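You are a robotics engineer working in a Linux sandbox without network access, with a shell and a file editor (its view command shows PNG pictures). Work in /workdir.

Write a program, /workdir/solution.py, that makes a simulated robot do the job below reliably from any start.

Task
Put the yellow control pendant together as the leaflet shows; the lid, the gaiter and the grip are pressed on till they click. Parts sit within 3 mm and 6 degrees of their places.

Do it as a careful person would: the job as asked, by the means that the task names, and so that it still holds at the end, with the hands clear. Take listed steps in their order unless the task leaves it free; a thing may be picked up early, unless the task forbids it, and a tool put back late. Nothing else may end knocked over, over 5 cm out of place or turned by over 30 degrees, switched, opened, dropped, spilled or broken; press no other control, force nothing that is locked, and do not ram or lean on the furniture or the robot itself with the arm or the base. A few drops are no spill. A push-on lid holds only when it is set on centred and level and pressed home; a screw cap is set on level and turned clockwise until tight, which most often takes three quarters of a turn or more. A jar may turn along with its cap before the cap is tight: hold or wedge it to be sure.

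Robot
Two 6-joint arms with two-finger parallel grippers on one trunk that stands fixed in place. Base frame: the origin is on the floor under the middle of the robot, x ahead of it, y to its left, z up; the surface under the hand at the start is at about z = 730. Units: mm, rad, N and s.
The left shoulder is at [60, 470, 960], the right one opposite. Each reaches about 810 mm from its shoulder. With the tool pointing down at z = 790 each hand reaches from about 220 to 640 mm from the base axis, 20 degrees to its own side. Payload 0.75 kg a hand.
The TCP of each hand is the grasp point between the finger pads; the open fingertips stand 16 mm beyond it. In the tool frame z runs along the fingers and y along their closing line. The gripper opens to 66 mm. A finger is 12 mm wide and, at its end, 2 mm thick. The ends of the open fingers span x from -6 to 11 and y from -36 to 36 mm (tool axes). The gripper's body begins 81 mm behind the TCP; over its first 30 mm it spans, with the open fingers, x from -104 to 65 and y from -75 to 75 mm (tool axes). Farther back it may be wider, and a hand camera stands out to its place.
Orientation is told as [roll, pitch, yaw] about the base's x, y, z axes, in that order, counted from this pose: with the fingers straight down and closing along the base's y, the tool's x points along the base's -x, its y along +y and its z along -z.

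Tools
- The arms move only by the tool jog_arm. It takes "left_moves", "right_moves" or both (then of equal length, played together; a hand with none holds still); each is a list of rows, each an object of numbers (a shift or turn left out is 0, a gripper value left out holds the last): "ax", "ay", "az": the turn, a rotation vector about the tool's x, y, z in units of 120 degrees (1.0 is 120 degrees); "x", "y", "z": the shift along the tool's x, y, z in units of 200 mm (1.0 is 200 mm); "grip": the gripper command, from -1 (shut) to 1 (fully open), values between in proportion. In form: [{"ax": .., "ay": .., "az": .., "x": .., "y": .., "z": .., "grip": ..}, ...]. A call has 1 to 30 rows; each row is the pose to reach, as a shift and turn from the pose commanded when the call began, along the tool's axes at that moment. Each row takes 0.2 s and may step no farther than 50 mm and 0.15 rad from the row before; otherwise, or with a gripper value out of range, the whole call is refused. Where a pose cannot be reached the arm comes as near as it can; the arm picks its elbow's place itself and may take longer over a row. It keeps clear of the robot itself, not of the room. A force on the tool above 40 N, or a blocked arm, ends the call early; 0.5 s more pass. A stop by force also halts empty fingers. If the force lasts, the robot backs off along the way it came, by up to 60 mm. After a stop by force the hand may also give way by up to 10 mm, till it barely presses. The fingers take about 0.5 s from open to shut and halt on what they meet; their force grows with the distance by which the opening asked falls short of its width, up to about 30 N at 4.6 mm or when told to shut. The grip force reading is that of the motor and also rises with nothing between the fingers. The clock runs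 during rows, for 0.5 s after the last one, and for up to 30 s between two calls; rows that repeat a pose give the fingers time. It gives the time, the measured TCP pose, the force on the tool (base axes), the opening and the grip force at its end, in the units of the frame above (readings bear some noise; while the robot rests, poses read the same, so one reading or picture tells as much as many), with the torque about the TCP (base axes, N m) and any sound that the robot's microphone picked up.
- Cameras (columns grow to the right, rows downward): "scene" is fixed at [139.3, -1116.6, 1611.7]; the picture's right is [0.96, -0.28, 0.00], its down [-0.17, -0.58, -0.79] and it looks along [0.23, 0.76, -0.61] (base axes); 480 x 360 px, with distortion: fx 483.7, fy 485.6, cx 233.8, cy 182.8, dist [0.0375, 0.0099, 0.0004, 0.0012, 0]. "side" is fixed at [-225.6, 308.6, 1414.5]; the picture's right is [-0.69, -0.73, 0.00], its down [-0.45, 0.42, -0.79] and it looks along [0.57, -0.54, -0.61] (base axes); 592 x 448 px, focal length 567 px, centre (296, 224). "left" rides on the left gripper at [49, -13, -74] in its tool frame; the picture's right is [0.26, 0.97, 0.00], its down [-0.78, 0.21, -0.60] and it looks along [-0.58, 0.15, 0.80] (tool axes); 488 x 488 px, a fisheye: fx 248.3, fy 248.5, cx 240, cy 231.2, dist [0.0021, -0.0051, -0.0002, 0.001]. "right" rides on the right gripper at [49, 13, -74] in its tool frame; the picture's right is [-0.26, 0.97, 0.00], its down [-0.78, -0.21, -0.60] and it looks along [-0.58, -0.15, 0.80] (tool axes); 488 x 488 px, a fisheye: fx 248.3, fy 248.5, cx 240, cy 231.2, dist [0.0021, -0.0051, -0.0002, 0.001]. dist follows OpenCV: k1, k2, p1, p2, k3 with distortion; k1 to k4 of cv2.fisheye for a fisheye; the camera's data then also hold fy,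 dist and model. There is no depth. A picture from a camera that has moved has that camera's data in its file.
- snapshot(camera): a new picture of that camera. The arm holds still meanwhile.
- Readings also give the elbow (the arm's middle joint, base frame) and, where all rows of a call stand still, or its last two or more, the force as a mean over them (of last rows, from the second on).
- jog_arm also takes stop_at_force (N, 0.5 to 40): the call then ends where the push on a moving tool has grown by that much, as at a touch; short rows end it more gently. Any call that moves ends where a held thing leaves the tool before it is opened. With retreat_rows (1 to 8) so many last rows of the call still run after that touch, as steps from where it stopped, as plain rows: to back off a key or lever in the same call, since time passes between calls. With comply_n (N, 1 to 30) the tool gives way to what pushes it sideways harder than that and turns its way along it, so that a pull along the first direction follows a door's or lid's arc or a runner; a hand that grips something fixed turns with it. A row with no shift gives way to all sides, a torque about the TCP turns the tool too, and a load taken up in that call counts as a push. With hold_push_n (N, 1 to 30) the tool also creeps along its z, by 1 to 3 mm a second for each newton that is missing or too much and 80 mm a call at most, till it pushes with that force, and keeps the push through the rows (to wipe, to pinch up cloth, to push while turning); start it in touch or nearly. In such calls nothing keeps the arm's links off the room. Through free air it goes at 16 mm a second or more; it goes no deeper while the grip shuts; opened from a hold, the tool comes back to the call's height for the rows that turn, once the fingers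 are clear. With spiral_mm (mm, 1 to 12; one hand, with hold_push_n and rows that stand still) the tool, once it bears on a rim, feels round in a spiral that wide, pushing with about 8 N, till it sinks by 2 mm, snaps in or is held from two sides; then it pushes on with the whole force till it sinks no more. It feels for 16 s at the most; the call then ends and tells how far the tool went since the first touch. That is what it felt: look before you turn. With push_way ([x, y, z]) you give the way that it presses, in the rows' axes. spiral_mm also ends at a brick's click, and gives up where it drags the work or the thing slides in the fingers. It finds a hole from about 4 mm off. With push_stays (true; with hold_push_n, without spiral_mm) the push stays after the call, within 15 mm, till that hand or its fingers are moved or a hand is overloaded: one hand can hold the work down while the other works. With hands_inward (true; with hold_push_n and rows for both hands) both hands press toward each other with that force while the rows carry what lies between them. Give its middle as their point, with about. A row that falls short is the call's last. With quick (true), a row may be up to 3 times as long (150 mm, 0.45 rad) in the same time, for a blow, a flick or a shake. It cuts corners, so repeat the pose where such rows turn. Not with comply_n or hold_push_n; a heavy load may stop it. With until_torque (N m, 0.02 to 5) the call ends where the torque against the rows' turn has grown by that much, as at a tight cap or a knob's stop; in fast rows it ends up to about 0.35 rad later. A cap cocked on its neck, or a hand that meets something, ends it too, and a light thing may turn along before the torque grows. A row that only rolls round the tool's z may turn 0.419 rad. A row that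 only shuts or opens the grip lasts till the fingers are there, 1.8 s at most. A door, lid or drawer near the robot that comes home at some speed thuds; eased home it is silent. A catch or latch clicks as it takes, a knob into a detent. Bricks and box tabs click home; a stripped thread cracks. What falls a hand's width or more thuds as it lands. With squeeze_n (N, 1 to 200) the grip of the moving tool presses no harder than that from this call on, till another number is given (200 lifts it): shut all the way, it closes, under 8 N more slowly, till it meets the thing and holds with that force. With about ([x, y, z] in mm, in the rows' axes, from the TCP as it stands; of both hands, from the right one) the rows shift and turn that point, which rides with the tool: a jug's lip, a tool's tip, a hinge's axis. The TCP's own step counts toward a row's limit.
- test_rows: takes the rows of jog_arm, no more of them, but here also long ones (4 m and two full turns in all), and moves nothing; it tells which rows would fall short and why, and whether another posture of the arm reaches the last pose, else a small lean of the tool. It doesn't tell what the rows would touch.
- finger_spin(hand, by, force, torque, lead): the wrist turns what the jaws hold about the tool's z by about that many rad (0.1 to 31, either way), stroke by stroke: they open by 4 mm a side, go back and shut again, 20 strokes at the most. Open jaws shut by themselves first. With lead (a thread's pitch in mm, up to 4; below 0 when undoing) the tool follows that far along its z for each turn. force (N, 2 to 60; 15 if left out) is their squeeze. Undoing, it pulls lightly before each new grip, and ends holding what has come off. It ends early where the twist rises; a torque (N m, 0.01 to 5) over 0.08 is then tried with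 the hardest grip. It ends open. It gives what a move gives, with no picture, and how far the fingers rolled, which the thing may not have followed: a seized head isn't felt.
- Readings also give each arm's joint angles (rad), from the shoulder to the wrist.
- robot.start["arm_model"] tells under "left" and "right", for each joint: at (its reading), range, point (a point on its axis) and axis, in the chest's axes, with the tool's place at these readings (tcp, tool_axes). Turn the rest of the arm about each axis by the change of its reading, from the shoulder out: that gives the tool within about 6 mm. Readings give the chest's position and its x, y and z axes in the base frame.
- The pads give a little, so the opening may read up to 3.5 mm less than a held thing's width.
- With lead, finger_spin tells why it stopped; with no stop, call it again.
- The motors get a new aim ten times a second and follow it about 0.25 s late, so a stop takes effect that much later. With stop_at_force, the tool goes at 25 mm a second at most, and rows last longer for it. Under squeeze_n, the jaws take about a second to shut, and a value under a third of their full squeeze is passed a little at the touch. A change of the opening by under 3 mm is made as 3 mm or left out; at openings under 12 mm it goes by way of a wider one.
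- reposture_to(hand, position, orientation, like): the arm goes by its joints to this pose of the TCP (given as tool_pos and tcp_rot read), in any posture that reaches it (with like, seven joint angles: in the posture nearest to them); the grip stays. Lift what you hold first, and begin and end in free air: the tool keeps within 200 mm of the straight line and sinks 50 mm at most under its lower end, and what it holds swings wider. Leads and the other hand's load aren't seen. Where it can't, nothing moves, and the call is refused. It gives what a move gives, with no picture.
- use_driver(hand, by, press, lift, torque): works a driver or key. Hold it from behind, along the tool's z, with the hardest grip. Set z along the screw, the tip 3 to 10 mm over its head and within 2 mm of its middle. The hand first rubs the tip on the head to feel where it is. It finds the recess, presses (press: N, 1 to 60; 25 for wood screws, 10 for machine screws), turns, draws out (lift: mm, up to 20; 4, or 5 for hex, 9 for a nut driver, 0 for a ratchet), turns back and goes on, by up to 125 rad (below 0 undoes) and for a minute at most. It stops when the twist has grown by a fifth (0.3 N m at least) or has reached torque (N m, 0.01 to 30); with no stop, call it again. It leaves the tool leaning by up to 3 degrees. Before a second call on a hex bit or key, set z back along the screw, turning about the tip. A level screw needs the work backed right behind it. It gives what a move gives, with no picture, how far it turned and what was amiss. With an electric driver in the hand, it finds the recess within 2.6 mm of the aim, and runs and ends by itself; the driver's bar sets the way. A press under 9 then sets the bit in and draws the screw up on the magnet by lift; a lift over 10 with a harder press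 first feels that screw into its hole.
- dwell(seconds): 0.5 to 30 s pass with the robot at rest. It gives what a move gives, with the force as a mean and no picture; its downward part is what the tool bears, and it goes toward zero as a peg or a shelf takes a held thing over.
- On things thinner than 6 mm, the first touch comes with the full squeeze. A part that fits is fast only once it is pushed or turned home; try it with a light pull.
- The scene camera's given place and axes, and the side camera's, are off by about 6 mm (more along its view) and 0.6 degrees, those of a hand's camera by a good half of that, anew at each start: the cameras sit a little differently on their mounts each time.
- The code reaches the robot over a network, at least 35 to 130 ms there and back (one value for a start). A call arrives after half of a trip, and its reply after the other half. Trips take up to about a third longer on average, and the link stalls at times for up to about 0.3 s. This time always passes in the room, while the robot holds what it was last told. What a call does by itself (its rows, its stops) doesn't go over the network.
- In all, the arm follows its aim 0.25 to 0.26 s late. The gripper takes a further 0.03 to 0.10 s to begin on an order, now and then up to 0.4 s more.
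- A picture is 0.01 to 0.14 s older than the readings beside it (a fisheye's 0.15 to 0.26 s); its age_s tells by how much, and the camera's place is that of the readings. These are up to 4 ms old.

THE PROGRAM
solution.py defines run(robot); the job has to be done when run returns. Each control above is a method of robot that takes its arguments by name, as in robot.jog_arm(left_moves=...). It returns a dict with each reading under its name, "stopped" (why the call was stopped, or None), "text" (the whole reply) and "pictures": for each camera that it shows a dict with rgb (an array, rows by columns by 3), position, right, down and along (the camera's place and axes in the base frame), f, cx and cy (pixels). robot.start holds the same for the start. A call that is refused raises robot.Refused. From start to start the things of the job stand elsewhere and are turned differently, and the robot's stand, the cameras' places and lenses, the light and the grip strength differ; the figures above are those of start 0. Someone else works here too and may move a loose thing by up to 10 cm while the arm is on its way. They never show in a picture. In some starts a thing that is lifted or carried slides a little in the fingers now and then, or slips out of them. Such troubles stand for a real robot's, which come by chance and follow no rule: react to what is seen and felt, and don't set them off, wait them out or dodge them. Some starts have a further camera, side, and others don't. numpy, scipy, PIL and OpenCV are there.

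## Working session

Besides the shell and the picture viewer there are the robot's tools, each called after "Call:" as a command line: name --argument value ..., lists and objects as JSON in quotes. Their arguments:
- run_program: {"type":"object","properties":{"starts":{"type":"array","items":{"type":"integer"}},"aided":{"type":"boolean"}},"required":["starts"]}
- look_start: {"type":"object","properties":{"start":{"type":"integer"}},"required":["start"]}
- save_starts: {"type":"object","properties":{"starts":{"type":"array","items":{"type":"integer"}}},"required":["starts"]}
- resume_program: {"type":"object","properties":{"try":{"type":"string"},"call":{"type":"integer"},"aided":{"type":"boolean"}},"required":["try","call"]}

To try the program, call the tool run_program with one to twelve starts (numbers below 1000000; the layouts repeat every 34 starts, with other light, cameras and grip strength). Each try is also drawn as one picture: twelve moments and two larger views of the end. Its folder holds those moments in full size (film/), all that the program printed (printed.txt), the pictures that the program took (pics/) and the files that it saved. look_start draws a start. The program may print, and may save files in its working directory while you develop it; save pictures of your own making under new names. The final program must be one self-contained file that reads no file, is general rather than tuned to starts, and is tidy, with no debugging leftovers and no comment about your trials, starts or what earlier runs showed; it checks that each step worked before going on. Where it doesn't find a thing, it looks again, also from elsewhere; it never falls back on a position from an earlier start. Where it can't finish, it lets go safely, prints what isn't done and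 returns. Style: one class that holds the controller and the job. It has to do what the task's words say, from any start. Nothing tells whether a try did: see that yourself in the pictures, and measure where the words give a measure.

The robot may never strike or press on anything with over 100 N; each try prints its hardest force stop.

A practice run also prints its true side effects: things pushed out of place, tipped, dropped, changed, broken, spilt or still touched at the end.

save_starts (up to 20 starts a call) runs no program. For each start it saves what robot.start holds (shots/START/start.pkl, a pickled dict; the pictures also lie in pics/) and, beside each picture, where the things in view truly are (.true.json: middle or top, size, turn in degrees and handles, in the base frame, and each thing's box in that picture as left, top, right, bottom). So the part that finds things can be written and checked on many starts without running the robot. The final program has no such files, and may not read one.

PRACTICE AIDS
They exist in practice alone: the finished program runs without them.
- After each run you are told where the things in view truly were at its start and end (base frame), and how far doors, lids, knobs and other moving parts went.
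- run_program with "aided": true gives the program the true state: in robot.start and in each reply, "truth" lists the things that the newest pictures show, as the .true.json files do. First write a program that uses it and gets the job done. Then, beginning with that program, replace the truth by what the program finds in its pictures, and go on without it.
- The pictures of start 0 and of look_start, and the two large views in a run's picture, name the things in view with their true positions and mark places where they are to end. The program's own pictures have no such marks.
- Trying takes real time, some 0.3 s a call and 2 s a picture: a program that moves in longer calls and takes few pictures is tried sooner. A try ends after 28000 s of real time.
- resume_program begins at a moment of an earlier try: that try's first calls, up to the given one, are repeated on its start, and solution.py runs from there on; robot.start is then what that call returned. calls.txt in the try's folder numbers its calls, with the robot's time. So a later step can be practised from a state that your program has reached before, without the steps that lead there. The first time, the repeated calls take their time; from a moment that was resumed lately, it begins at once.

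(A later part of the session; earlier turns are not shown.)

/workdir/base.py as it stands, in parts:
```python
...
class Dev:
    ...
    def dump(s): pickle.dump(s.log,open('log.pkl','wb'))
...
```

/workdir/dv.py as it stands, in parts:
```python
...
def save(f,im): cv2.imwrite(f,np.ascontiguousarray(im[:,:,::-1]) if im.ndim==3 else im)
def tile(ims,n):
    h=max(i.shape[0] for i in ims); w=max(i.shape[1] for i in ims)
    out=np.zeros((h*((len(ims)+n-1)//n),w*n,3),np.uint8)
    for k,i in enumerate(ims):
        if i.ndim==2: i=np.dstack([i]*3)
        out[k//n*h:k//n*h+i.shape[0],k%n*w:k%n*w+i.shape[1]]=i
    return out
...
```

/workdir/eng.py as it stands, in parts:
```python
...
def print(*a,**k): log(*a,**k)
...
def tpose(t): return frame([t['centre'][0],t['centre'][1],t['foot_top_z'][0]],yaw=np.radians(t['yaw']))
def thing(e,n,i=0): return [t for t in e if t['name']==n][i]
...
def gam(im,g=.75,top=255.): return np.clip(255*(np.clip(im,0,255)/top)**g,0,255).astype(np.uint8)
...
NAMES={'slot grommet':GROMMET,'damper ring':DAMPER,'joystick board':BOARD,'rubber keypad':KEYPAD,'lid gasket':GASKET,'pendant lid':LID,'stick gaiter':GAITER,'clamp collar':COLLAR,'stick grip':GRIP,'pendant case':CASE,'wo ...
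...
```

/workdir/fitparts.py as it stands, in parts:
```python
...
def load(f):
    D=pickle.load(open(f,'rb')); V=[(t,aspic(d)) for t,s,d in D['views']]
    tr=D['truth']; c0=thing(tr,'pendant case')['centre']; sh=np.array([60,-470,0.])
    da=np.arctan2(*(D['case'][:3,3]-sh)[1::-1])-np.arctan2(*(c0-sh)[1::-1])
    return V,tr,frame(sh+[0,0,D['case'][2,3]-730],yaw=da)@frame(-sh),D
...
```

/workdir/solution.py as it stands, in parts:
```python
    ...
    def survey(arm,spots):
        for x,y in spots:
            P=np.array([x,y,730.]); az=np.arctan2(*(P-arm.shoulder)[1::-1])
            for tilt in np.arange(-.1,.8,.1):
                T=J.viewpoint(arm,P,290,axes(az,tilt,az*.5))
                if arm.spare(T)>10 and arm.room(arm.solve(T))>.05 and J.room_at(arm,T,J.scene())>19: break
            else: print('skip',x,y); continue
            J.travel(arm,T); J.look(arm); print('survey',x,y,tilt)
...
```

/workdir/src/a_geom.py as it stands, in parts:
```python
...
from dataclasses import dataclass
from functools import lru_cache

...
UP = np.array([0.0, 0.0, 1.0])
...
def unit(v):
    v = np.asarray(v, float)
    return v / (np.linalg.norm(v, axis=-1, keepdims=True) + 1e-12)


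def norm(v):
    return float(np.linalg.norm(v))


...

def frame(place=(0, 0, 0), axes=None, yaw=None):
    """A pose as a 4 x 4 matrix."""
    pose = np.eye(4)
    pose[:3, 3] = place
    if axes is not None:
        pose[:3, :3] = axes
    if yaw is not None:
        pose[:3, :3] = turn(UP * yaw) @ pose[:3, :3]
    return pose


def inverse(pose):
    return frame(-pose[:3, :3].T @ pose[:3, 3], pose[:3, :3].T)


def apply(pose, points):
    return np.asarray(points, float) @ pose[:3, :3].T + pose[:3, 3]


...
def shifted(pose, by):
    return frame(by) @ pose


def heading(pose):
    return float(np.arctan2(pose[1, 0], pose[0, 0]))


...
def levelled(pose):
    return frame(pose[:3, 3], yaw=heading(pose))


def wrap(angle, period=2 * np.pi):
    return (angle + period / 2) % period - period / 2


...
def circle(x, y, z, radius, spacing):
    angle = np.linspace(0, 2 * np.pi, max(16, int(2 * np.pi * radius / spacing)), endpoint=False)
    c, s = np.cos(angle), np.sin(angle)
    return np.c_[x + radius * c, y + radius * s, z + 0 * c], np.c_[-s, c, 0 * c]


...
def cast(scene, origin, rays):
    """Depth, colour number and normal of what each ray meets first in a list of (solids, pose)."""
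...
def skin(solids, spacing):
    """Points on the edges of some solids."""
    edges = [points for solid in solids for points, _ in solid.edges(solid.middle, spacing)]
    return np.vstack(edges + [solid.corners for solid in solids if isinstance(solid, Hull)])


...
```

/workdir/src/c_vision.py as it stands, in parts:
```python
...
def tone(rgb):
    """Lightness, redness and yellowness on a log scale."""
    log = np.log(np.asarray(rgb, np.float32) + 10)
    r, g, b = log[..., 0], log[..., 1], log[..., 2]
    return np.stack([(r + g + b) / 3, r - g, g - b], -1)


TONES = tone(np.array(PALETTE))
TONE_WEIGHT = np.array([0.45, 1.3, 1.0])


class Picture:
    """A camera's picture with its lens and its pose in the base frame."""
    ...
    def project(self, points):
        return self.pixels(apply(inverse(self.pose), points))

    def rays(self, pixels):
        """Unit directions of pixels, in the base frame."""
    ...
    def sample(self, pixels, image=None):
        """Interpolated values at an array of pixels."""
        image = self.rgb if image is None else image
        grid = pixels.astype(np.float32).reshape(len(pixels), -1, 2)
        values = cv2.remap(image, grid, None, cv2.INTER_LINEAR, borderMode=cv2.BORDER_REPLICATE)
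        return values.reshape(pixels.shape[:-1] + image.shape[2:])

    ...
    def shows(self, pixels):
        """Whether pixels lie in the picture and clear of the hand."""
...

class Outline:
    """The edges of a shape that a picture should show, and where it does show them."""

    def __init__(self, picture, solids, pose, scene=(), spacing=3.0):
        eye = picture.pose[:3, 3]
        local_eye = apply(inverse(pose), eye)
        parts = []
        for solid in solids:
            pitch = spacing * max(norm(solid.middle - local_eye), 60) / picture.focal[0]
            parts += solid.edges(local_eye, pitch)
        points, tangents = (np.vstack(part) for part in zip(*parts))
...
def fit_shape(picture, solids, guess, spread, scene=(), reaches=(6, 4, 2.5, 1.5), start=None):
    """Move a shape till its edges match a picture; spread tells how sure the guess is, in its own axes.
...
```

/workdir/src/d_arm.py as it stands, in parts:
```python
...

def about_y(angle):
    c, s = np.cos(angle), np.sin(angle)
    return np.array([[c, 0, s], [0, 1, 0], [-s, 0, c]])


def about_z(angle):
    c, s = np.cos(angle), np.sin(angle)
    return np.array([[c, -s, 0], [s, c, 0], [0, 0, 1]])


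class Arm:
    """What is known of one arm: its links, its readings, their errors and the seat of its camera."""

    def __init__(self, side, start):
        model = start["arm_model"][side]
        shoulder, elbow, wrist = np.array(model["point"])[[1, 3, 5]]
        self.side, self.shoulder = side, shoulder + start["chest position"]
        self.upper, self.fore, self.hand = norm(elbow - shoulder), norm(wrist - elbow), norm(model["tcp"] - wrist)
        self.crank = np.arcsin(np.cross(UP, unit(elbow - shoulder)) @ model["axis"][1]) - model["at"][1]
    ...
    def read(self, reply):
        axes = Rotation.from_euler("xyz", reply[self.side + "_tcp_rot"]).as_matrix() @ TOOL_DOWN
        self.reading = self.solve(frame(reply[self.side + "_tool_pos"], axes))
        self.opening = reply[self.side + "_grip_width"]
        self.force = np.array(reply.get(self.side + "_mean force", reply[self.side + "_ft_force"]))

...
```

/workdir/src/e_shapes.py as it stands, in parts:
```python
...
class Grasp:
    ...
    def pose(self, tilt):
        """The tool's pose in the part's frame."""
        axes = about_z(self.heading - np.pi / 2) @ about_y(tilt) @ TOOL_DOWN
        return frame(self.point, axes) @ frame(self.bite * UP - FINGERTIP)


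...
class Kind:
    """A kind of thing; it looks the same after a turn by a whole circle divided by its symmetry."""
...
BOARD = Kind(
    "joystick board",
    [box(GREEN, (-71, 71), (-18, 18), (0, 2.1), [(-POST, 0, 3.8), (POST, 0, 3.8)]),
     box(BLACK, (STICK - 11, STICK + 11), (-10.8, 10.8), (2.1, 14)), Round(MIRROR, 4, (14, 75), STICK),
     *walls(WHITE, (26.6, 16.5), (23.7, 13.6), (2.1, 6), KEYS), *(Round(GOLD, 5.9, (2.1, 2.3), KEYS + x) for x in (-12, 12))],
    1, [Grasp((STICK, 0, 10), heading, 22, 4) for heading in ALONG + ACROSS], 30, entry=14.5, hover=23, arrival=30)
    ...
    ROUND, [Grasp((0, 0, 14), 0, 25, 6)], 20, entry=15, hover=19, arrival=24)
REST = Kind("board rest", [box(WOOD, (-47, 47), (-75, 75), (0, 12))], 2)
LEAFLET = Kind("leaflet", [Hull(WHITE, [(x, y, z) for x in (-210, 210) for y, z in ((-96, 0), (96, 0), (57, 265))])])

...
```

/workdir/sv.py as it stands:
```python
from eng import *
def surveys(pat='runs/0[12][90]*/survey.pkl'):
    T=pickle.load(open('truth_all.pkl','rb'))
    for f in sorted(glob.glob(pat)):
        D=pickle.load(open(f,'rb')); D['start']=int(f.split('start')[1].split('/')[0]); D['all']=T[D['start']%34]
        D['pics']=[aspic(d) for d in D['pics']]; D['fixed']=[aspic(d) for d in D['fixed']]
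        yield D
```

View /workdir/v/a.png

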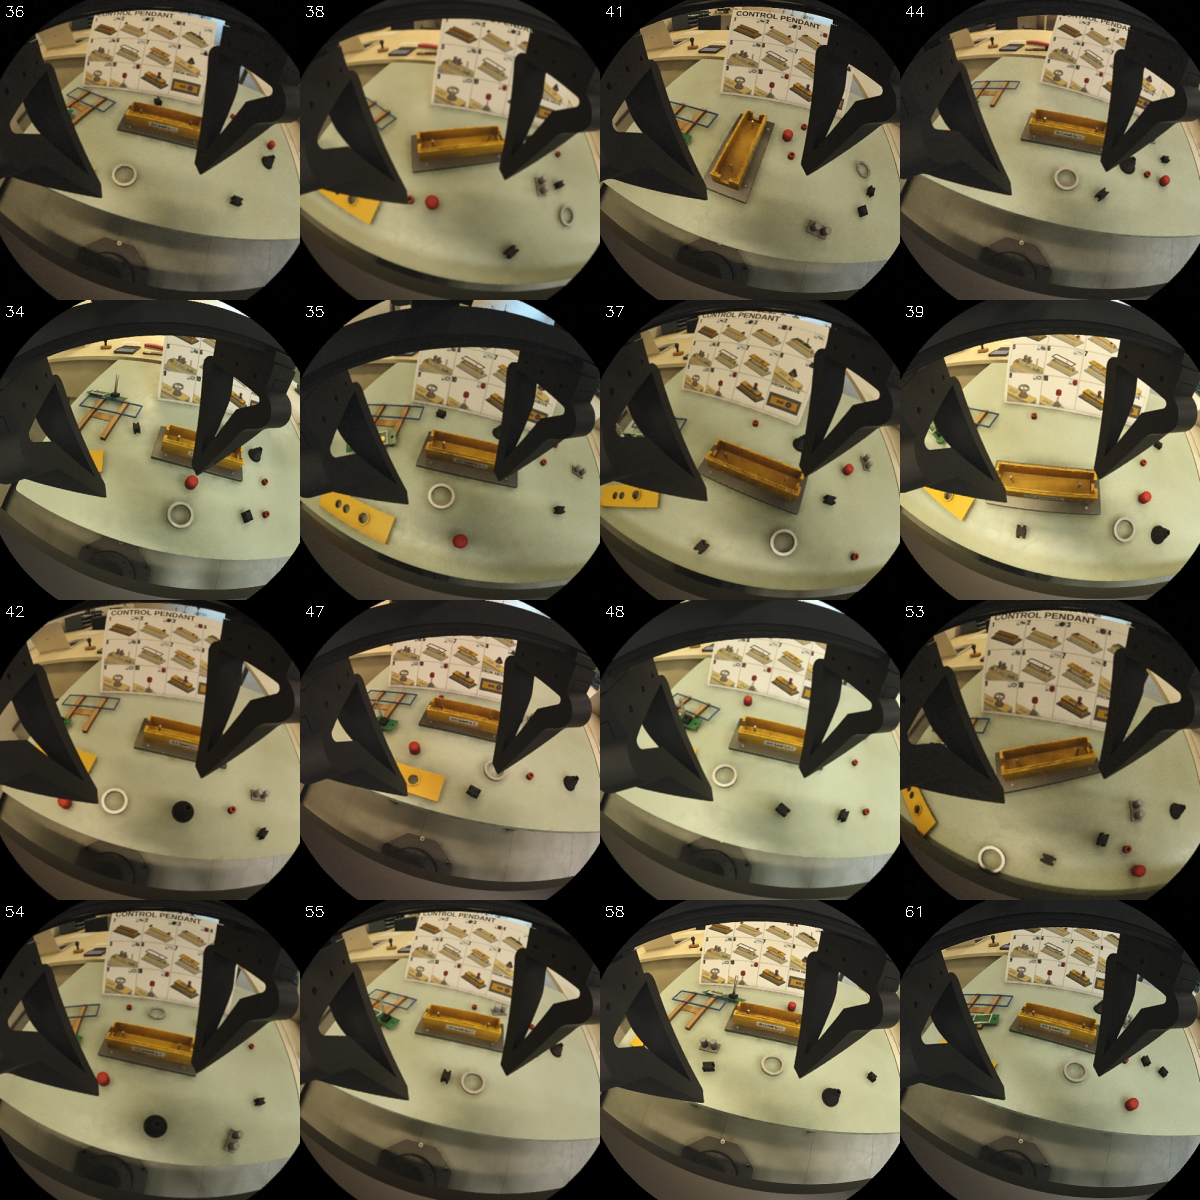

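View /workdir/v/b.png

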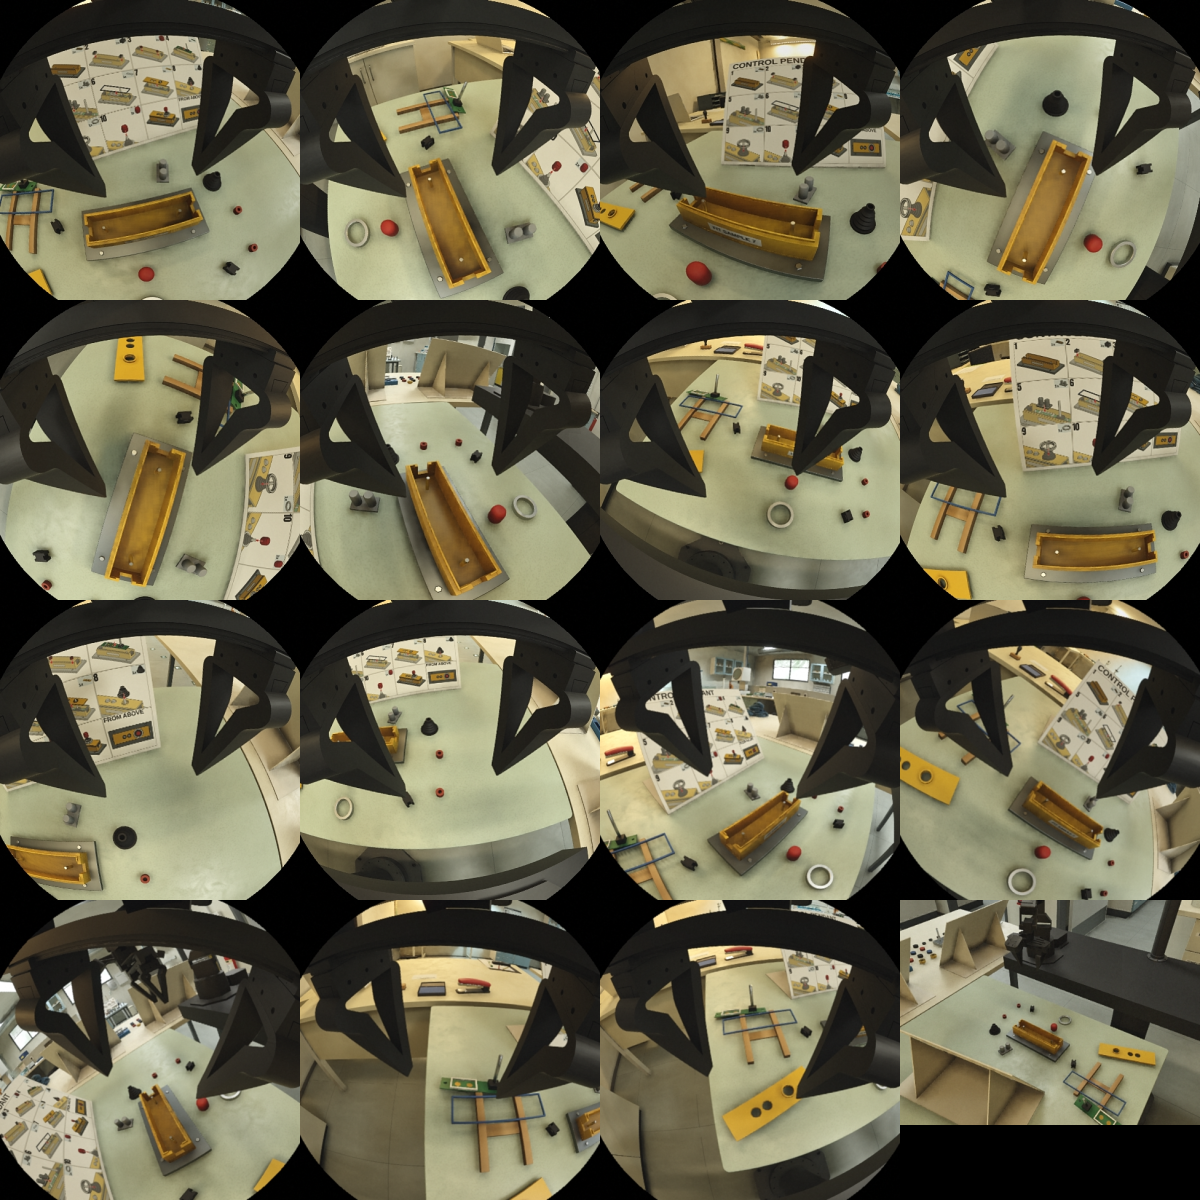

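```bash
cd /workdir; python - <<'E'
from sv import *
D=next(surveys('runs/020_start34/survey.pkl'))
def ortho(p,T,z,w,h,s):
    a,b=np.meshgrid(np.arange(-w,w,s),np.arange(h,-h,-s)); P=apply(T,np.stack([a,b,a*0+z],-1))
    return gam(p.sample(p.project(P)))
E0=levelled(D['case']@inverse(tpose(thing(D['truth'],'pendant case')))); E0[2,3]=0
T=E0@tpose(thing(D['all'],'wooden board rest')); print(thing(D['all'],'wooden board rest'),thing(D['all'],'pendant leaflet'))
ims=[ortho(D['pics'][k],T,12,100,100,.5) for k in (-2,-1,9)]
for im in ims:
    for k in range(0,400,40): im[k,::4]=255; im[::4,k]=255
dv.save('v/a.png',dv.tile(ims,3))
E
```

```text
{'name': 'wooden board rest', 'centre': [507.0, 60.0, 736.0], 'size': [94.0, 150.0, 12.0], 'yaw': -93.0, 'tilt': 0, 'foot_top_z': [730.0, 742.0], 'box': [208, 181, 279, 255]} {'name': 'pendant leaflet', 'centre': [746.0, -259.0, 863.0], 'size': [420.0, 193.0, 265.0], 'yaw': -82.0, 'tilt': 0, 'foot_top_z': [730.0, 995.0], 'box': [47, 247, 186, 396]}
```

View /workdir/v/a.png

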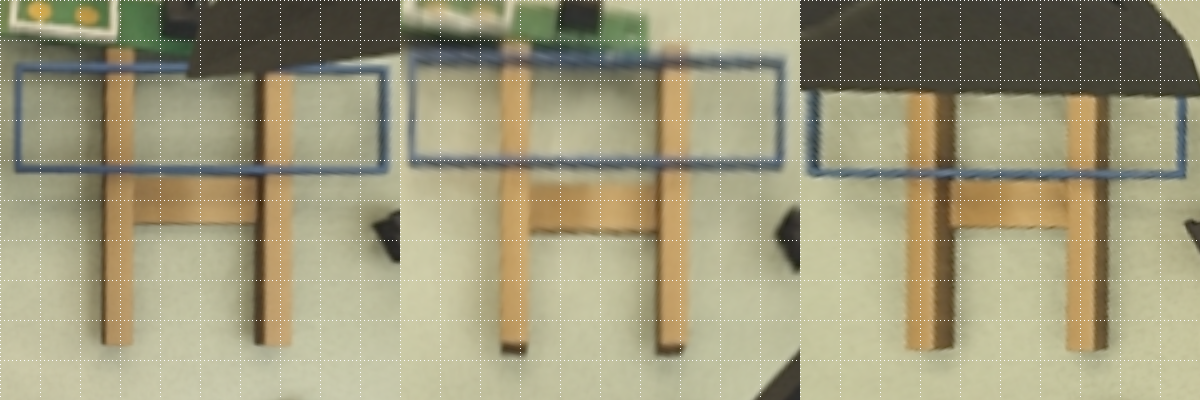

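```bash
cd /workdir; python - <<'E'
p='src/e_shapes.py'; s=open(p).read()
s=s.replace('''REST = Kind("board rest", [box(WOOD, (-47, 47), (-75, 75), (0, 12))], 2)''','''REST = Kind(
    "board rest", [*(box(WOOD, (x - 7, x + 7), (-75, 75), (0, 12)) for x in (-40, 40)), box(WOOD, (-33, 33), (-12, 12), (0, 4))], 2)''')
open(p,'w').write(s)
E
cat > t14.py <<'E'
from sv import *
NM='TABLE PLATE YELLOW BLACK RED GREY STEEL GREEN WHITE BLUE WOOD GOLD MIRROR'.split()
def table_tone(p):
    X,Y=np.meshgrid(np.arange(250,620,6.),np.arange(-500,130,6.)); u=p.project(np.stack([X,Y,X*0+730],-1)); ok=p.shows(u)
    return np.median(tone(p.sample(u))[ok],0)
S={}; TT=[]; POS={}
for D in surveys():
    if D['start']==39: continue
    E0=levelled(D['case']@inverse(tpose(thing(D['truth'],'pendant case')))); E0[2,3]=0
    items=[[NAMES[t['name']],E0@tpose(t)] for t in D['all'] if t['name'] in NAMES]
    pics=[p for k,p in enumerate(D['pics']) if k not in (0,1,12,13)]
    for it in items:
        k,T=it; best=None
        if k is LEAFLET: continue
        c=sorted(pics,key=lambda p:-p.shows(p.project(apply(T,k.points))).mean()+norm(p.pose[:3,3]-T[:3,3])/1000)[:2]
        R=[fit_shape(p,k.solids,T,(5,5,3,.15,.15,.05) if k is BOARD else (5,5,1,.01,.01,.03),[(a.solids,b) for a,b in items if b is not T],(10,6,4,2.5,1.5)) for p in c]
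        r=max(R,key=lambda r:r[1]); it[1]=r[0]; it.append(r[1])
    POS[D['start']]=[(it[0].name,*it[1:]) for it in items]
    for p in pics:
        t0=table_tone(p); TT.append(t0)
        U=np.stack(np.meshgrid(np.arange(0,488,2.),np.arange(0,488,2.)),-1); ok=p.shows(U); U=U[ok]; rays=p.rays(U)
        for it in items:
            k,T=it[:2]; d,c,n=cast([(k.solids,T)],p.pose[:3,3],rays); m=np.isfinite(d)&(d<450)
            if not m.any(): continue
            d2,c2,_=cast([(a[0].solids,a[1]) for a in items],p.pose[:3,3],rays[m]); v=np.abs(d2-d[m])<.01
            t=tone(p.sample(U[m][:,None])[:,0])[v]-t0
            for col in set(c[m][v]):
                for top in (0,1):
                    w=(c[m][v]==col)&((n[m][v][:,2]>.7)==top)
                    if w.sum()>5: S.setdefault((k.name,NM[col],top),[]).append(np.r_[np.median(t[w],0),np.percentile(t[w],84,0)/2-np.percentile(t[w],16,0)/2])
        P=p.pose[:3,3]+rays*((730-p.pose[2,3])/rays[:,2:]); m=(rays[:,2]<-.5)&(P[:,0]>280)&(P[:,0]<600)&(P[:,1]>-500)&(P[:,1]<130)
        d,_,_=cast([(a[0].solids,a[1]) for a in items],p.pose[:3,3],rays[m]); t=tone(p.sample(U[m][:,None])[:,0])[~np.isfinite(d)]-t0
        if len(t)>100: S.setdefault(('table','TABLE',1),[]).append(np.r_[np.median(t,0),np.percentile(t,95,0)/2-np.percentile(t,5,0)/2])
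print('table tone',np.mean(TT,0),np.std(TT,0),np.min(TT,0),np.max(TT,0))
for k,v in sorted(S.items()): v=np.array(v); print('%-15s %-7s %d n%3d'%(*k,len(v)),np.median(v[:,:3],0),'between',v[:,:3].std(0),'within',np.median(v[:,3:],0))
pickle.dump(POS,open('survey_poses.pkl','wb'))
for s,v in POS.items(): print(s,' '.join('%s %.2f'%(x[0][-4:],x[2]) for x in v if len(x)>2 and x[2]<.6))
E
python t14.py
```

```text
Traceback (most recent call last):
  File "/workdir/t14.py", line 16, in <module>
    R=[fit_shape(p,k.solids,T,(5,5,3,.15,.15,.05) if k is BOARD else (5,5,1,.01,.01,.03),[(a.solids,b) for a,b in items if b is not T],(10,6,4,2.5,1.5)) for p in c]
                                                                                                           ^^^
ValueError: too many values to unpack (expected 2)
```

```bash
cd /workdir; sed -i 's/\[(a.solids,b) for a,b in items if b is not T\]/[(a[0].solids,a[1]) for a in items if a is not it]/' t14.py; time python t14.py
```

```text
table tone [5.04 0.03 0.26] [0.11 0.03 0.03] [ 4.65 -0.03  0.18] [5.31 0.11 0.33]
board rest      WOOD    0 n160 [-0.8   0.21  0.2 ] between [0.25 0.06 0.06] within [0.28 0.09 0.1 ]
board rest      WOOD    1 n153 [-0.24  0.24  0.28] between [0.09 0.06 0.04] within [0.12 0.04 0.08]
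case            MIRROR  0 n198 [-0.77  0.33  0.66] between [0.14 0.02 0.1 ] within [0.14 0.03 0.14]
case            MIRROR  1 n 86 [-0.49  0.21  0.2 ] between [0.24 0.05 0.13] within [0.24 0.06 0.14]
case            PLATE   0 n154 [-0.78  0.01  0.03] between [0.22 0.02 0.04] within [0.23 0.02 0.05]
case            PLATE   1 n214 [-0.49  0.07 -0.01] between [0.21 0.03 0.05] within [0.2  0.03 0.05]
case            STEEL   1 n 95 [-0.1   0.1   0.01] between [0.28 0.04 0.07] within [0.19 0.04 0.06]
case            YELLOW  0 n211 [-0.84  0.34  0.64] between [0.1  0.05 0.11] within [0.21 0.09 0.21]
case            YELLOW  1 n207 [-0.52  0.29  0.67] between [0.13 0.03 0.15] within [0.2  0.04 0.12]
collar          STEEL   0 n  4 [ 0.02  0.04 -0.07] between [0.05 0.02 0.03] within [0.06 0.01 0.02]
collar          STEEL   1 n147 [ 0.13  0.02 -0.11] between [0.2  0.03 0.06] within [0.09 0.01 0.03]
damper ring     BLACK   1 n 71 [-1.37  0.7   0.01] between [0.28 0.14 0.07] within [0.28 0.12 0.05]
damper ring     RED     0 n213 [-1.08  0.46  0.04] between [0.25 0.14 0.05] within [0.35 0.24 0.07]
damper ring     RED     1 n205 [-0.65  0.6   0.03] between [0.13 0.11 0.04] within [0.17 0.15 0.04]
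gaiter          BLACK   0 n127 [-1.35  0.03 -0.14] between [0.18 0.02 0.05] within [0.13 0.03 0.05]
gaiter          BLACK   1 n124 [-1.33  0.02 -0.08] between [0.16 0.02 0.05] within [0.29 0.03 0.08]
gasket          BLUE    0 n139 [-0.5  -0.04 -0.13] between [0.28 0.05 0.1 ] within [0.18 0.05 0.08]
gasket          BLUE    1 n147 [-0.5  -0.07 -0.21] between [0.17 0.06 0.12] within [0.2  0.06 0.09]
grip            RED     0 n126 [-1.02  0.78 -0.01] between [0.15 0.15 0.04] within [0.23 0.31 0.06]
grip            RED     1 n119 [-0.65  0.93  0.02] between [0.11 0.04 0.04] within [0.1  0.08 0.04]
joystick board  BLACK   0 n 90 [-1.41 -0.15 -0.01] between [0.28 0.13 0.14] within [0.22 0.14 0.13]
joystick board  BLACK   1 n 92 [-1.18  0.04 -0.05] between [0.19 0.08 0.07] within [0.14 0.1  0.11]
joystick board  GOLD    1 n 70 [-0.55  0.11  0.44] between [0.26 0.15 0.16] within [0.09 0.15 0.1 ]
joystick board  GREEN   0 n108 [-0.72 -0.21  0.21] between [0.21 0.15 0.1 ] within [0.16 0.09 0.06]
joystick board  GREEN   1 n141 [-0.69 -0.36  0.28] between [0.15 0.13 0.07] within [0.16 0.15 0.08]
joystick board  MIRROR  0 n 88 [-0.47  0.02  0.07] between [0.3  0.04 0.06] within [0.38 0.05 0.09]
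joystick board  MIRROR  1 n 42 [-0.22  0.03  0.03] between [0.27 0.11 0.1 ] within [0.15 0.03 0.04]
joystick board  WHITE   0 n 94 [-0.24 -0.03  0.03] between [0.31 0.1  0.1 ] within [0.23 0.05 0.08]
joystick board  WHITE   1 n 96 [ 0.07 -0.   -0.02] between [0.31 0.08 0.1 ] within [0.24 0.05 0.08]
keypad          GREY    0 n109 [-0.7   0.04 -0.04] between [0.15 0.02 0.05] within [0.27 0.03 0.05]
keypad          GREY    1 n112 [-0.35  0.04 -0.07] between [0.11 0.01 0.03] within [0.24 0.02 0.04]
leaflet         WHITE   0 n 68 [ 0.13  0.05 -0.06] between [0.1  0.01 0.03] within [0.29 0.04 0.1 ]
lid             YELLOW  0 n112 [-0.46  0.22  0.62] between [0.22 0.05 0.21] within [0.24 0.04 0.2 ]
lid             YELLOW  1 n123 [-0.21  0.22  0.85] between [0.1  0.03 0.19] within [0.05 0.01 0.11]
slot grommet    BLACK   0 n213 [-1.43  0.01 -0.06] between [0.2  0.02 0.05] within [0.35 0.03 0.1 ]
slot grommet    BLACK   1 n201 [-1.08  0.05 -0.09] between [0.12 0.03 0.04] within [0.16 0.02 0.06]
table           TABLE   1 n225 [ 0.02 -0.   -0.  ] between [0.05 0.01 0.01] within [0.2  0.03 0.05]
36 ring 0.44 ring 0.46
38 ypad 0.45
41 
44 
34 
35 
37 
42 ring 0.41 ring 0.40 ypad 0.49
47 
48 ring 0.50
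53 
54 ring 0.50 ypad 0.57
55 ring 0.43 ypad 0.55
58 
61 
real	0m24.585s
user	0m24.644s
sys	0m0.140s
```

```bash
cd /workdir; cp -r src src_ctx3; cat > src/b_pal.py <<'E'


# ---------------------------------------------------------------- colours

TABLE, PLATE, YELLOW, BLACK, RED, GREY, STEEL, GREEN, WHITE, BLUE, WOOD, GOLD, MIRROR = range(13)
# For each colour: its lightness, redness and yellowness beside the table's, how much these vary, and how sharp its edges are.
PALETTE = np.array([
    (0.00, 0.00, 0.00, 0.11, 0.03, 0.05, 1.0),
    (-0.49, 0.07, -0.01, 0.20, 0.04, 0.06, 1.0),
    (-0.35, 0.27, 0.75, 0.25, 0.09, 0.22, 1.0),
    (-1.15, 0.04, -0.09, 0.18, 0.07, 0.09, 1.0),
    (-0.65, 0.80, 0.02, 0.22, 0.22, 0.07, 1.0),
    (-0.38, 0.04, -0.07, 0.16, 0.03, 0.05, 1.0),
    (0.15, 0.02, -0.11, 0.20, 0.03, 0.05, 0.6),
    (-0.69, -0.36, 0.28, 0.18, 0.15, 0.10, 1.0),
    (0.15, 0.04, -0.05, 0.20, 0.04, 0.06, 1.0),
    (-0.60, -0.10, -0.27, 0.22, 0.08, 0.13, 1.0),
    (-0.24, 0.24, 0.28, 0.20, 0.06, 0.08, 1.0),
    (-0.45, 0.15, 0.52, 0.25, 0.12, 0.16, 0.6),
    (0.00, 0.00, 0.00, 1.00, 0.10, 0.10, 0.0)], np.float32)
TONES, TONE_SPREADS, EDGE_TRUST = PALETTE[:, :3], PALETTE[:, 3:6], PALETTE[:, 6]
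TONE_WEIGHT = np.array([0.45, 1.3, 1.0])
EDGE_NOISE = 0.9
LENS_RIM = 1.05
HAND_ROW = 425
TABLE_HEIGHT = 730.0
WORK_AREA = np.array([(170.0, -620.0), (760.0, 340.0)])


E
python - <<'E'
p='src/c_vision.py'; s=open(p).read()
s=s.replace('''TONES = tone(np.array(PALETTE))
TONE_WEIGHT = np.array([0.45, 1.3, 1.0])


''','')
s=s.replace('''

class Outline:''','''
    @cached_property
    def likeness(self):
        """For each colour, how much each pixel looks like it when set against the table around it."""
        tones, pixels = tone(cv2.GaussianBlur(self.rgb, (0, 0), 0.6)), grid((0, 0), self.rgb.shape[1::-1], 1)
        spots = self.project(lifted(grid(WORK_AREA[0] + 80, WORK_AREA[1] - 160, 4), TABLE_HEIGHT))
        seen = self.sample(spots, tones)[self.shows(spots) & (self.sample(spots, tones)[..., 1] < 0.14)]
        tones -= np.median(seen[seen[:, 0] >= np.percentile(seen[:, 0], 30)], 0) if len(seen) else 0
        plain = (np.all(np.abs(tones) < (0.45, 0.06, 0.1), -1) & self.shows(pixels)).astype(np.float32)[..., None]
        tones -= cv2.GaussianBlur(tones * plain, (0, 0), 16) / (cv2.GaussianBlur(plain, (0, 0), 16)[..., None] + 0.02)
        misses = (tones - TONES[:, None, None]) / TONE_SPREADS[:, None, None]
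        misses[..., 0] = np.maximum(misses[..., 0], -misses[..., 0] / 1.7)
        return np.exp(-0.5 * np.square(misses).sum(-1))

    def covered(self, scene):
        """The pixels that the hand or a known thing takes up."""
        pixels = grid((0, 0), self.rgb.shape[1::-1], 2)
        depth = cast(scene, self.pose[:3, 3], self.rays(pixels).reshape(-1, 3))[0].reshape(pixels.shape[:2])
        mask = cv2.dilate(np.isfinite(depth).astype(np.uint8), np.ones((3, 3))) | ~self.shows(pixels)
        return cv2.resize(mask, self.rgb.shape[1::-1], interpolation=cv2.INTER_NEAREST)


class Pattern:
    """Points at which a resting shape shows its colours, and points around it at which the table shows."""

    def __init__(self, solids, stance):
        self.radius = max(norm(apply(stance, solid.middle)[:2]) + solid.radius for solid in solids)
        pitch, eye = self.radius / 90, UP * 1e4
        spots = grid([-1.3 * self.radius - 5] * 2, [1.3 * self.radius + 5] * 2, pitch)
        depth, colours, _ = cast([(solids, stance)], eye, unit(lifted(spots, 0) - eye).reshape(-1, 3))
        tops, colours = (np.linalg.norm(lifted(spots, 0) - eye, axis=-1) - depth.reshape(spots.shape[:2])), colours.reshape(spots.shape[:2])
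        self.radius = np.linalg.norm(spots[colours != TABLE], axis=1).max()
        self.cell = max(2.0, self.radius / 24)
        self.groups, random = {}, np.random.default_rng(0)
        for colour in set(colours.flat) - {MIRROR, GOLD}:
            inward = ndimage.distance_transform_edt(colours == colour) * pitch
            if colour == TABLE:
                chosen = np.abs(inward - 2.2 * self.cell) < pitch
            else:
                chosen = inward >= min(0.6 * inward.max(), self.cell)
            points = np.c_[spots[chosen], (tops[chosen].clip(0) / 2 / self.cell).round() * 2 * self.cell]
            self.groups[colour] = random.permutation(points)[:28]
        self.shares = {colour: np.sqrt(np.sum(colours == colour)) for colour in self.groups if colour != TABLE}
        self.main, self.top = max(self.shares, key=self.shares.get), np.percentile(tops[colours != TABLE], 70)

    def match(self, picture, covered, area, period, count):
        """The best places and turns for the shape within an area of the table, each with a score of up to one."""
        pad = int(self.radius / self.cell) + 5
        spots = grid(area[0] - pad * self.cell, area[1] + pad * self.cell, self.cell)
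        likeness, size = picture.likeness, np.subtract(spots.shape[:2], 2 * pad)

        @lru_cache(maxsize=None)
        def layer(colour, height):
            rival = self.main if colour == TABLE else TABLE
            odds = likeness[colour] / (likeness[colour] + likeness[rival] + 0.01)
            image = np.where(covered, np.float32(0.7 if colour == TABLE else 0.2), odds)
            values = picture.sample(picture.project(lifted(spots, TABLE_HEIGHT + height)), image)
            if colour == TABLE:
                return np.maximum(values, layer(TABLE, 0)) if height else values
            return cv2.dilate(values, np.ones((2, 2))) if self.cell > 2 else values

        def mean(colour, yaw):
            total, points = np.zeros(size, np.float32), self.groups[colour]
            for (x, y, _), height in zip((points @ about_z(yaw).T / self.cell).round().astype(int) + pad, points[:, 2]):
                total += layer(colour, self.top if colour == TABLE else height)[y:y + size[0], x:x + size[1]]
            return total / len(points)

        best, yaws = np.zeros(size, np.float32), np.zeros(size)
        for yaw in np.linspace(0, period, int(period * self.radius / self.cell / 1.6) + 1, endpoint=False):
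            score = mean(TABLE, yaw)
            for colour, share in self.shares.items():
                score *= mean(colour, yaw) ** float(share / sum(self.shares.values()))
            yaws[score > best] = yaw
            best = np.maximum(best, score)
        places, found = spots[pad:-pad, pad:-pad], []
        for _ in range(count):
            index = np.unravel_index(best.argmax(), size)
            found.append((float(best[index]), frame([*places[index], TABLE_HEIGHT], yaw=yaws[index])))
            best[np.linalg.norm(places - places[index], axis=-1) < max(12, 0.4 * self.radius)] = 0
        return found


class Outline:''',1)
open(p,'w').write(s)
p='src/a_geom.py'; s=open(p).read()
s=s.replace('from functools import lru_cache','from functools import cached_property, lru_cache')
s=s.replace('''def frame(place''','''def about_y(angle):
    c, s = np.cos(angle), np.sin(angle)
    return np.array([[c, 0, s], [0, 1, 0], [-s, 0, c]])


def about_z(angle):
    c, s = np.cos(angle), np.sin(angle)
    return np.array([[c, -s, 0], [s, c, 0], [0, 0, 1]])


def frame(place''',1)
s=s.replace('''def wrap(''','''def grid(low, high, pitch):
    return np.stack(np.meshgrid(np.arange(low[0], high[0], pitch), np.arange(low[1], high[1], pitch)), -1)


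def lifted(spots, height):
    return np.concatenate([spots, np.full(spots.shape[:-1] + (1,), height)], -1)


def wrap(''',1)
open(p,'w').write(s)
p='src/d_arm.py'; s=open(p).read()
i=s.index('def about_y'); j=s.index('class Arm')
s=s[:i]+s[j:]
open(p,'w').write(s)
E
cat > t15.py <<'E'
from sv import *
import time,sys
POS=pickle.load(open('survey_poses.pkl','rb')); KINDS={k.name:k for k in NAMES.values()}
ORDER=[CASE,LEAFLET,LID,REST,BOARD,GASKET,GAITER,GRIP,COLLAR,KEYPAD,GROMMET,DAMPER]
PAT={k.name:Pattern(k.solids,frame((0,0,12 if k is GASKET else 5 if k is BOARD else 0))) for k in ORDER}
out=[]; part=int(sys.argv[1])
for i,D in enumerate(surveys()):
    if D['start']==39 or i%2!=part: continue
    items=[(KINDS[x[0]],x[1]) for x in POS[D['start']]]; t0=time.time()
    for ip,p in enumerate(D['pics']):
        if ip not in (2,4,6,8,9,10,11,14,17,18): continue
        for k in ORDER:
            scene=[(a.solids,b) for a,b in items if ORDER.index(a)<ORDER.index(k)]
            area=np.array([(560,-450),(900,200.)]) if k is LEAFLET else WORK_AREA
            z=12 if k is GASKET else 5 if k is BOARD else 0
            for sc,T in PAT[k.name].match(p,p.covered(scene),area,2*np.pi/k.symmetry,3):
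                if sc<.25: continue
                sp=(6,6,6,.2,.12,.1) if k is BOARD else (6,6,4,.02,.02,.06) if k is GASKET else (15,15,1,.005,.005,.08) if k is LEAFLET else (5,5,.5,.005,.005,.15)
                F,a,_=fit_shape(p,k.solids,shifted(T,z*UP),sp,scene,(6,4,2.5,1.5))
                tr=min((b for a_,b in items if a_ is k),key=lambda b:norm(b[:3,3]-F[:3,3]))
                ye=0 if k.symmetry>4 else abs(wrap(heading(F)-heading(tr),2*np.pi/k.symmetry))
                out.append((D['start'],ip,k.name,sc,a,norm(F[:3,3]-tr[:3,3]),np.degrees(ye),norm(F[:3,3]-p.pose[:3,3]),F[:3,3],tr[:3,3]))
    print(D['start'],time.time()-t0,flush=True)
pickle.dump(out,open(f'det{part}.pkl','wb'))
E
export OMP_NUM_THREADS=1 OPENBLAS_NUM_THREADS=1; python t15.py 0 & python t15.py 1; wait
cat > t16.py <<'E'
import pickle,numpy as np
np.set_printoptions(precision=2,suppress=True,linewidth=220)
O=pickle.load(open('det0.pkl','rb'))+pickle.load(open('det1.pkl','rb'))
for k in dict.fromkeys(o[2] for o in O):
    X=[o for o in O if o[2]==k]; good=lambda o:o[5]<(25 if k=='leaflet' else 9) and o[6]<15
    best={}
    for o in X:
        if good(o):
            key=(o[0],tuple(o[9].round())); best[key]=max(best.get(key,(0,)),(o[3]*o[4],o[3],o[4],o[5]))
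    B=np.array(sorted(best.values())); F=sorted([(round(o[3]*o[4],2),round(o[3],2),round(o[4],2),o[0],o[1],int(o[5]),int(o[6]),int(o[7])) for o in X if not good(o)])[::-1]
    print(k,len(B),'worst best',B[:4,0],'median',np.median(B,0),'\n     false',F[:5])
E
python t16.py
```

```text
38 18.12740135192871Traceback (most recent call last):
  File "/workdir/t15.py", line 20, in <module>
    tr=min((b for a_,b in items if a_ is k),key=lambda b:norm(b[:3,3]-F[:3,3]))
ValueError: min() iterable argument is empty
Traceback (most recent call last):
  File "/workdir/t15.py", line 20, in <module>
    tr=min((b for a_,b in items if a_ is k),key=lambda b:norm(b[:3,3]-F[:3,3]))
ValueError: min() iterable argument is empty
Traceback (most recent call last):
  File "/workdir/t16.py", line 3, in <module>
    O=pickle.load(open('det0.pkl','rb'))+pickle.load(open('det1.pkl','rb'))
                  ~~~~^^^^^^^^^^^^^^^^^
FileNotFoundError: [Errno 2] No such file or directory: 'det0.pkl'
```

```bash
cd /workdir; sed -i 's/key=lambda b:norm(b\[:3,3\]-F\[:3,3\]))/key=lambda b:norm(b[:3,3]-F[:3,3]),default=F)/' t15.py; export OMP_NUM_THREADS=1 OPENBLAS_NUM_THREADS=1; python t15.py 0 & python t15.py 1; wait; python t16.py
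```

```text
38 18.429314613342285
36 19.596877574920654
44 19.479854583740234
41 20.462106227874756
35 20.84956979751587
34 20.966059923171997
47 20.55129313468933
37 19.522193431854248
53 19.780684232711792
42 20.180744171142578
55 23.118895292282104
48 23.071722269058228
61 21.67719054222107
54 21.09099006652832
58 20.13771343231201
case 15 worst best [0.43 0.44 0.45 0.46] median [0.53 0.68 0.81 0.69] 
     false [(0.45, 0.71, 0.63, 41, 6, 13, 0, 230), (0.35, 0.62, 0.57, 58, 10, 14, 0, 393), (0.31, 0.63, 0.5, 54, 2, 10, 0, 291), (0.3, 0.53, 0.57, 61, 18, 12, 1, 421), (0.28, 0.57, 0.49, 36, 10, 9, 0, 411)]
leaflet 299 worst best [0. 0. 0. 0.] median [0.02 0.34 0.05 0.  ] 
     false [(0.11, 0.38, 0.29, 37, 2, 232, 108, 408), (0.11, 0.36, 0.31, 38, 14, 241, 151, 371), (0.1, 0.44, 0.23, 38, 2, 302, 103, 592), (0.07, 0.43, 0.17, 35, 18, 250, 97, 520), (0.07, 0.35, 0.19, 38, 9, 115, 136, 340)]
lid 15 worst best [0.4  0.63 0.77 0.79] median [0.88 0.93 0.94 1.06] 
     false [(0.75, 0.93, 0.8, 44, 18, 0, 179, 302), (0.73, 0.94, 0.78, 41, 6, 1, 179, 300), (0.68, 0.94, 0.73, 41, 4, 0, 179, 344), (0.67, 0.89, 0.76, 55, 6, 0, 179, 328), (0.65, 0.73, 0.89, 47, 18, 4, 179, 317)]
board rest 15 worst best [0.38 0.47 0.49 0.49] median [0.52 0.72 0.77 0.95] 
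     false [(0.41, 0.64, 0.65, 37, 17, 10, 1, 284), (0.33, 0.62, 0.52, 41, 18, 9, 0, 334), (0.24, 0.52, 0.46, 34, 17, 29, 0, 288), (0.23, 0.56, 0.4, 58, 6, 40, 0, 324), (0.23, 0.55, 0.42, 34, 9, 39, 0, 345)]
joystick board 14 worst best [0.39 0.42 0.43 0.44] median [0.49 0.63 0.79 2.18] 
     false [(0.49, 0.69, 0.71, 58, 2, 9, 0, 348), (0.49, 0.58, 0.85, 37, 18, 11, 2, 311), (0.44, 0.56, 0.79, 41, 2, 9, 0, 338), (0.35, 0.48, 0.72, 41, 6, 10, 0, 280), (0.29, 0.39, 0.74, 58, 17, 9, 0, 334)]
gasket 15 worst best [0.65 0.68 0.68 0.7 ] median [0.74 0.78 0.97 1.44] 
     false [(0.42, 0.49, 0.86, 35, 18, 43, 0, 360), (0.4, 0.48, 0.83, 41, 14, 42, 0, 331), (0.39, 0.43, 0.91, 37, 2, 26, 0, 451), (0.36, 0.43, 0.84, 41, 18, 53, 2, 357), (0.36, 0.39, 0.91, 44, 2, 10, 0, 447)]
gaiter 15 worst best [0.86 0.86 0.87 0.88] median [0.89 0.96 0.94 1.33] 
     false [(0.5, 0.66, 0.75, 47, 14, 10, 0, 544), (0.2, 0.49, 0.41, 36, 18, 377, 0, 481), (0.19, 0.73, 0.25, 34, 9, 13, 0, 345), (0.17, 0.72, 0.24, 55, 9, 12, 0, 359), (0.17, 0.7, 0.24, 38, 4, 13, 0, 263)]
grip 15 worst best [0.9  0.9  0.9  0.91] median [0.91 0.97 0.95 0.68] 
     false [(0.82, 0.91, 0.9, 38, 18, 10, 0, 363), (0.8, 0.85, 0.94, 41, 17, 9, 0, 436), (0.67, 0.72, 0.94, 41, 17, 9, 0, 436), (0.35, 0.84, 0.41, 44, 2, 412, 0, 427), (0.34, 0.83, 0.41, 41, 2, 214, 0, 440)]
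collar 15 worst best [0.6  0.63 0.76 0.79] median [0.84 0.89 0.94 1.58] 
     false [(0.16, 0.32, 0.51, 47, 2, 372, 0, 388), (0.15, 0.32, 0.47, 58, 2, 409, 0, 447), (0.15, 0.31, 0.48, 48, 9, 376, 0, 366), (0.13, 0.34, 0.4, 41, 9, 219, 0, 402), (0.1, 0.42, 0.24, 36, 11, 272, 0, 436)]
keypad 15 worst best [0.32 0.38 0.55 0.56] median [0.63 0.8  0.75 1.08] 
     false [(0.44, 0.79, 0.56, 61, 14, 10, 1, 502), (0.43, 0.78, 0.55, 44, 14, 9, 4, 541), (0.43, 0.72, 0.59, 48, 14, 16, 0, 571), (0.38, 0.71, 0.54, 37, 14, 18, 1, 610), (0.37, 0.69, 0.54, 44, 14, 12, 7, 538)]
slot grommet 30 worst best [0.77 0.83 0.84 0.84] median [0.87 0.97 0.9  0.83] 
     false [(0.68, 0.92, 0.74, 36, 10, 4, 57, 458), (0.6, 0.9, 0.67, 35, 14, 11, 2, 483), (0.58, 0.94, 0.62, 48, 14, 1, 17, 442), (0.53, 0.93, 0.57, 44, 11, 4, 15, 354), (0.5, 0.89, 0.56, 36, 14, 16, 2, 441)]
damper ring 15 worst best [0.04 0.08 0.11 0.13] median [0.21 0.34 0.71 0.64] 
     false [(0.1, 0.39, 0.25, 44, 2, 11, 0, 347), (0.1, 0.37, 0.26, 61, 2, 11, 0, 332), (0.1, 0.3, 0.34, 41, 6, 200, 0, 403), (0.09, 0.35, 0.25, 35, 9, 11, 0, 320), (0.09, 0.29, 0.3, 53, 14, 12, 0, 469)]
```

```bash
cd /workdir; python - <<'E'
from sv import *
POS=pickle.load(open('survey_poses.pkl','rb')); ims=[]
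for D in surveys():
    if D['start'] not in (35,38): continue
    T=[x[1] for x in POS[D['start']] if x[0]=='leaflet'][0]
    for ip in (2,9,14):
        p=D['pics'][ip]; im=gam(p.rgb)
        for u in p.project(apply(T,skin(LEAFLET.solids,8))): cv2.circle(im,tuple(u.round().astype(int)),1,(255,0,255),-1)
        ims.append(cv2.resize(im[::-1,::-1],(400,400),interpolation=cv2.INTER_AREA))
    if D['start']==38:
        for ip in (2,9,14):
            L=D['pics'][ip].likeness; ims.append(cv2.resize((np.dstack([L[WHITE]/(L[WHITE]+L[TABLE]+.01),L[TABLE]/(L[WHITE]+L[TABLE]+.01),L[0]*0])*255).astype(np.uint8)[::-1,::-1],(400,400)))
dv.save('v/a.png',dv.tile(ims,3))
E
```

```text
(no output)
```

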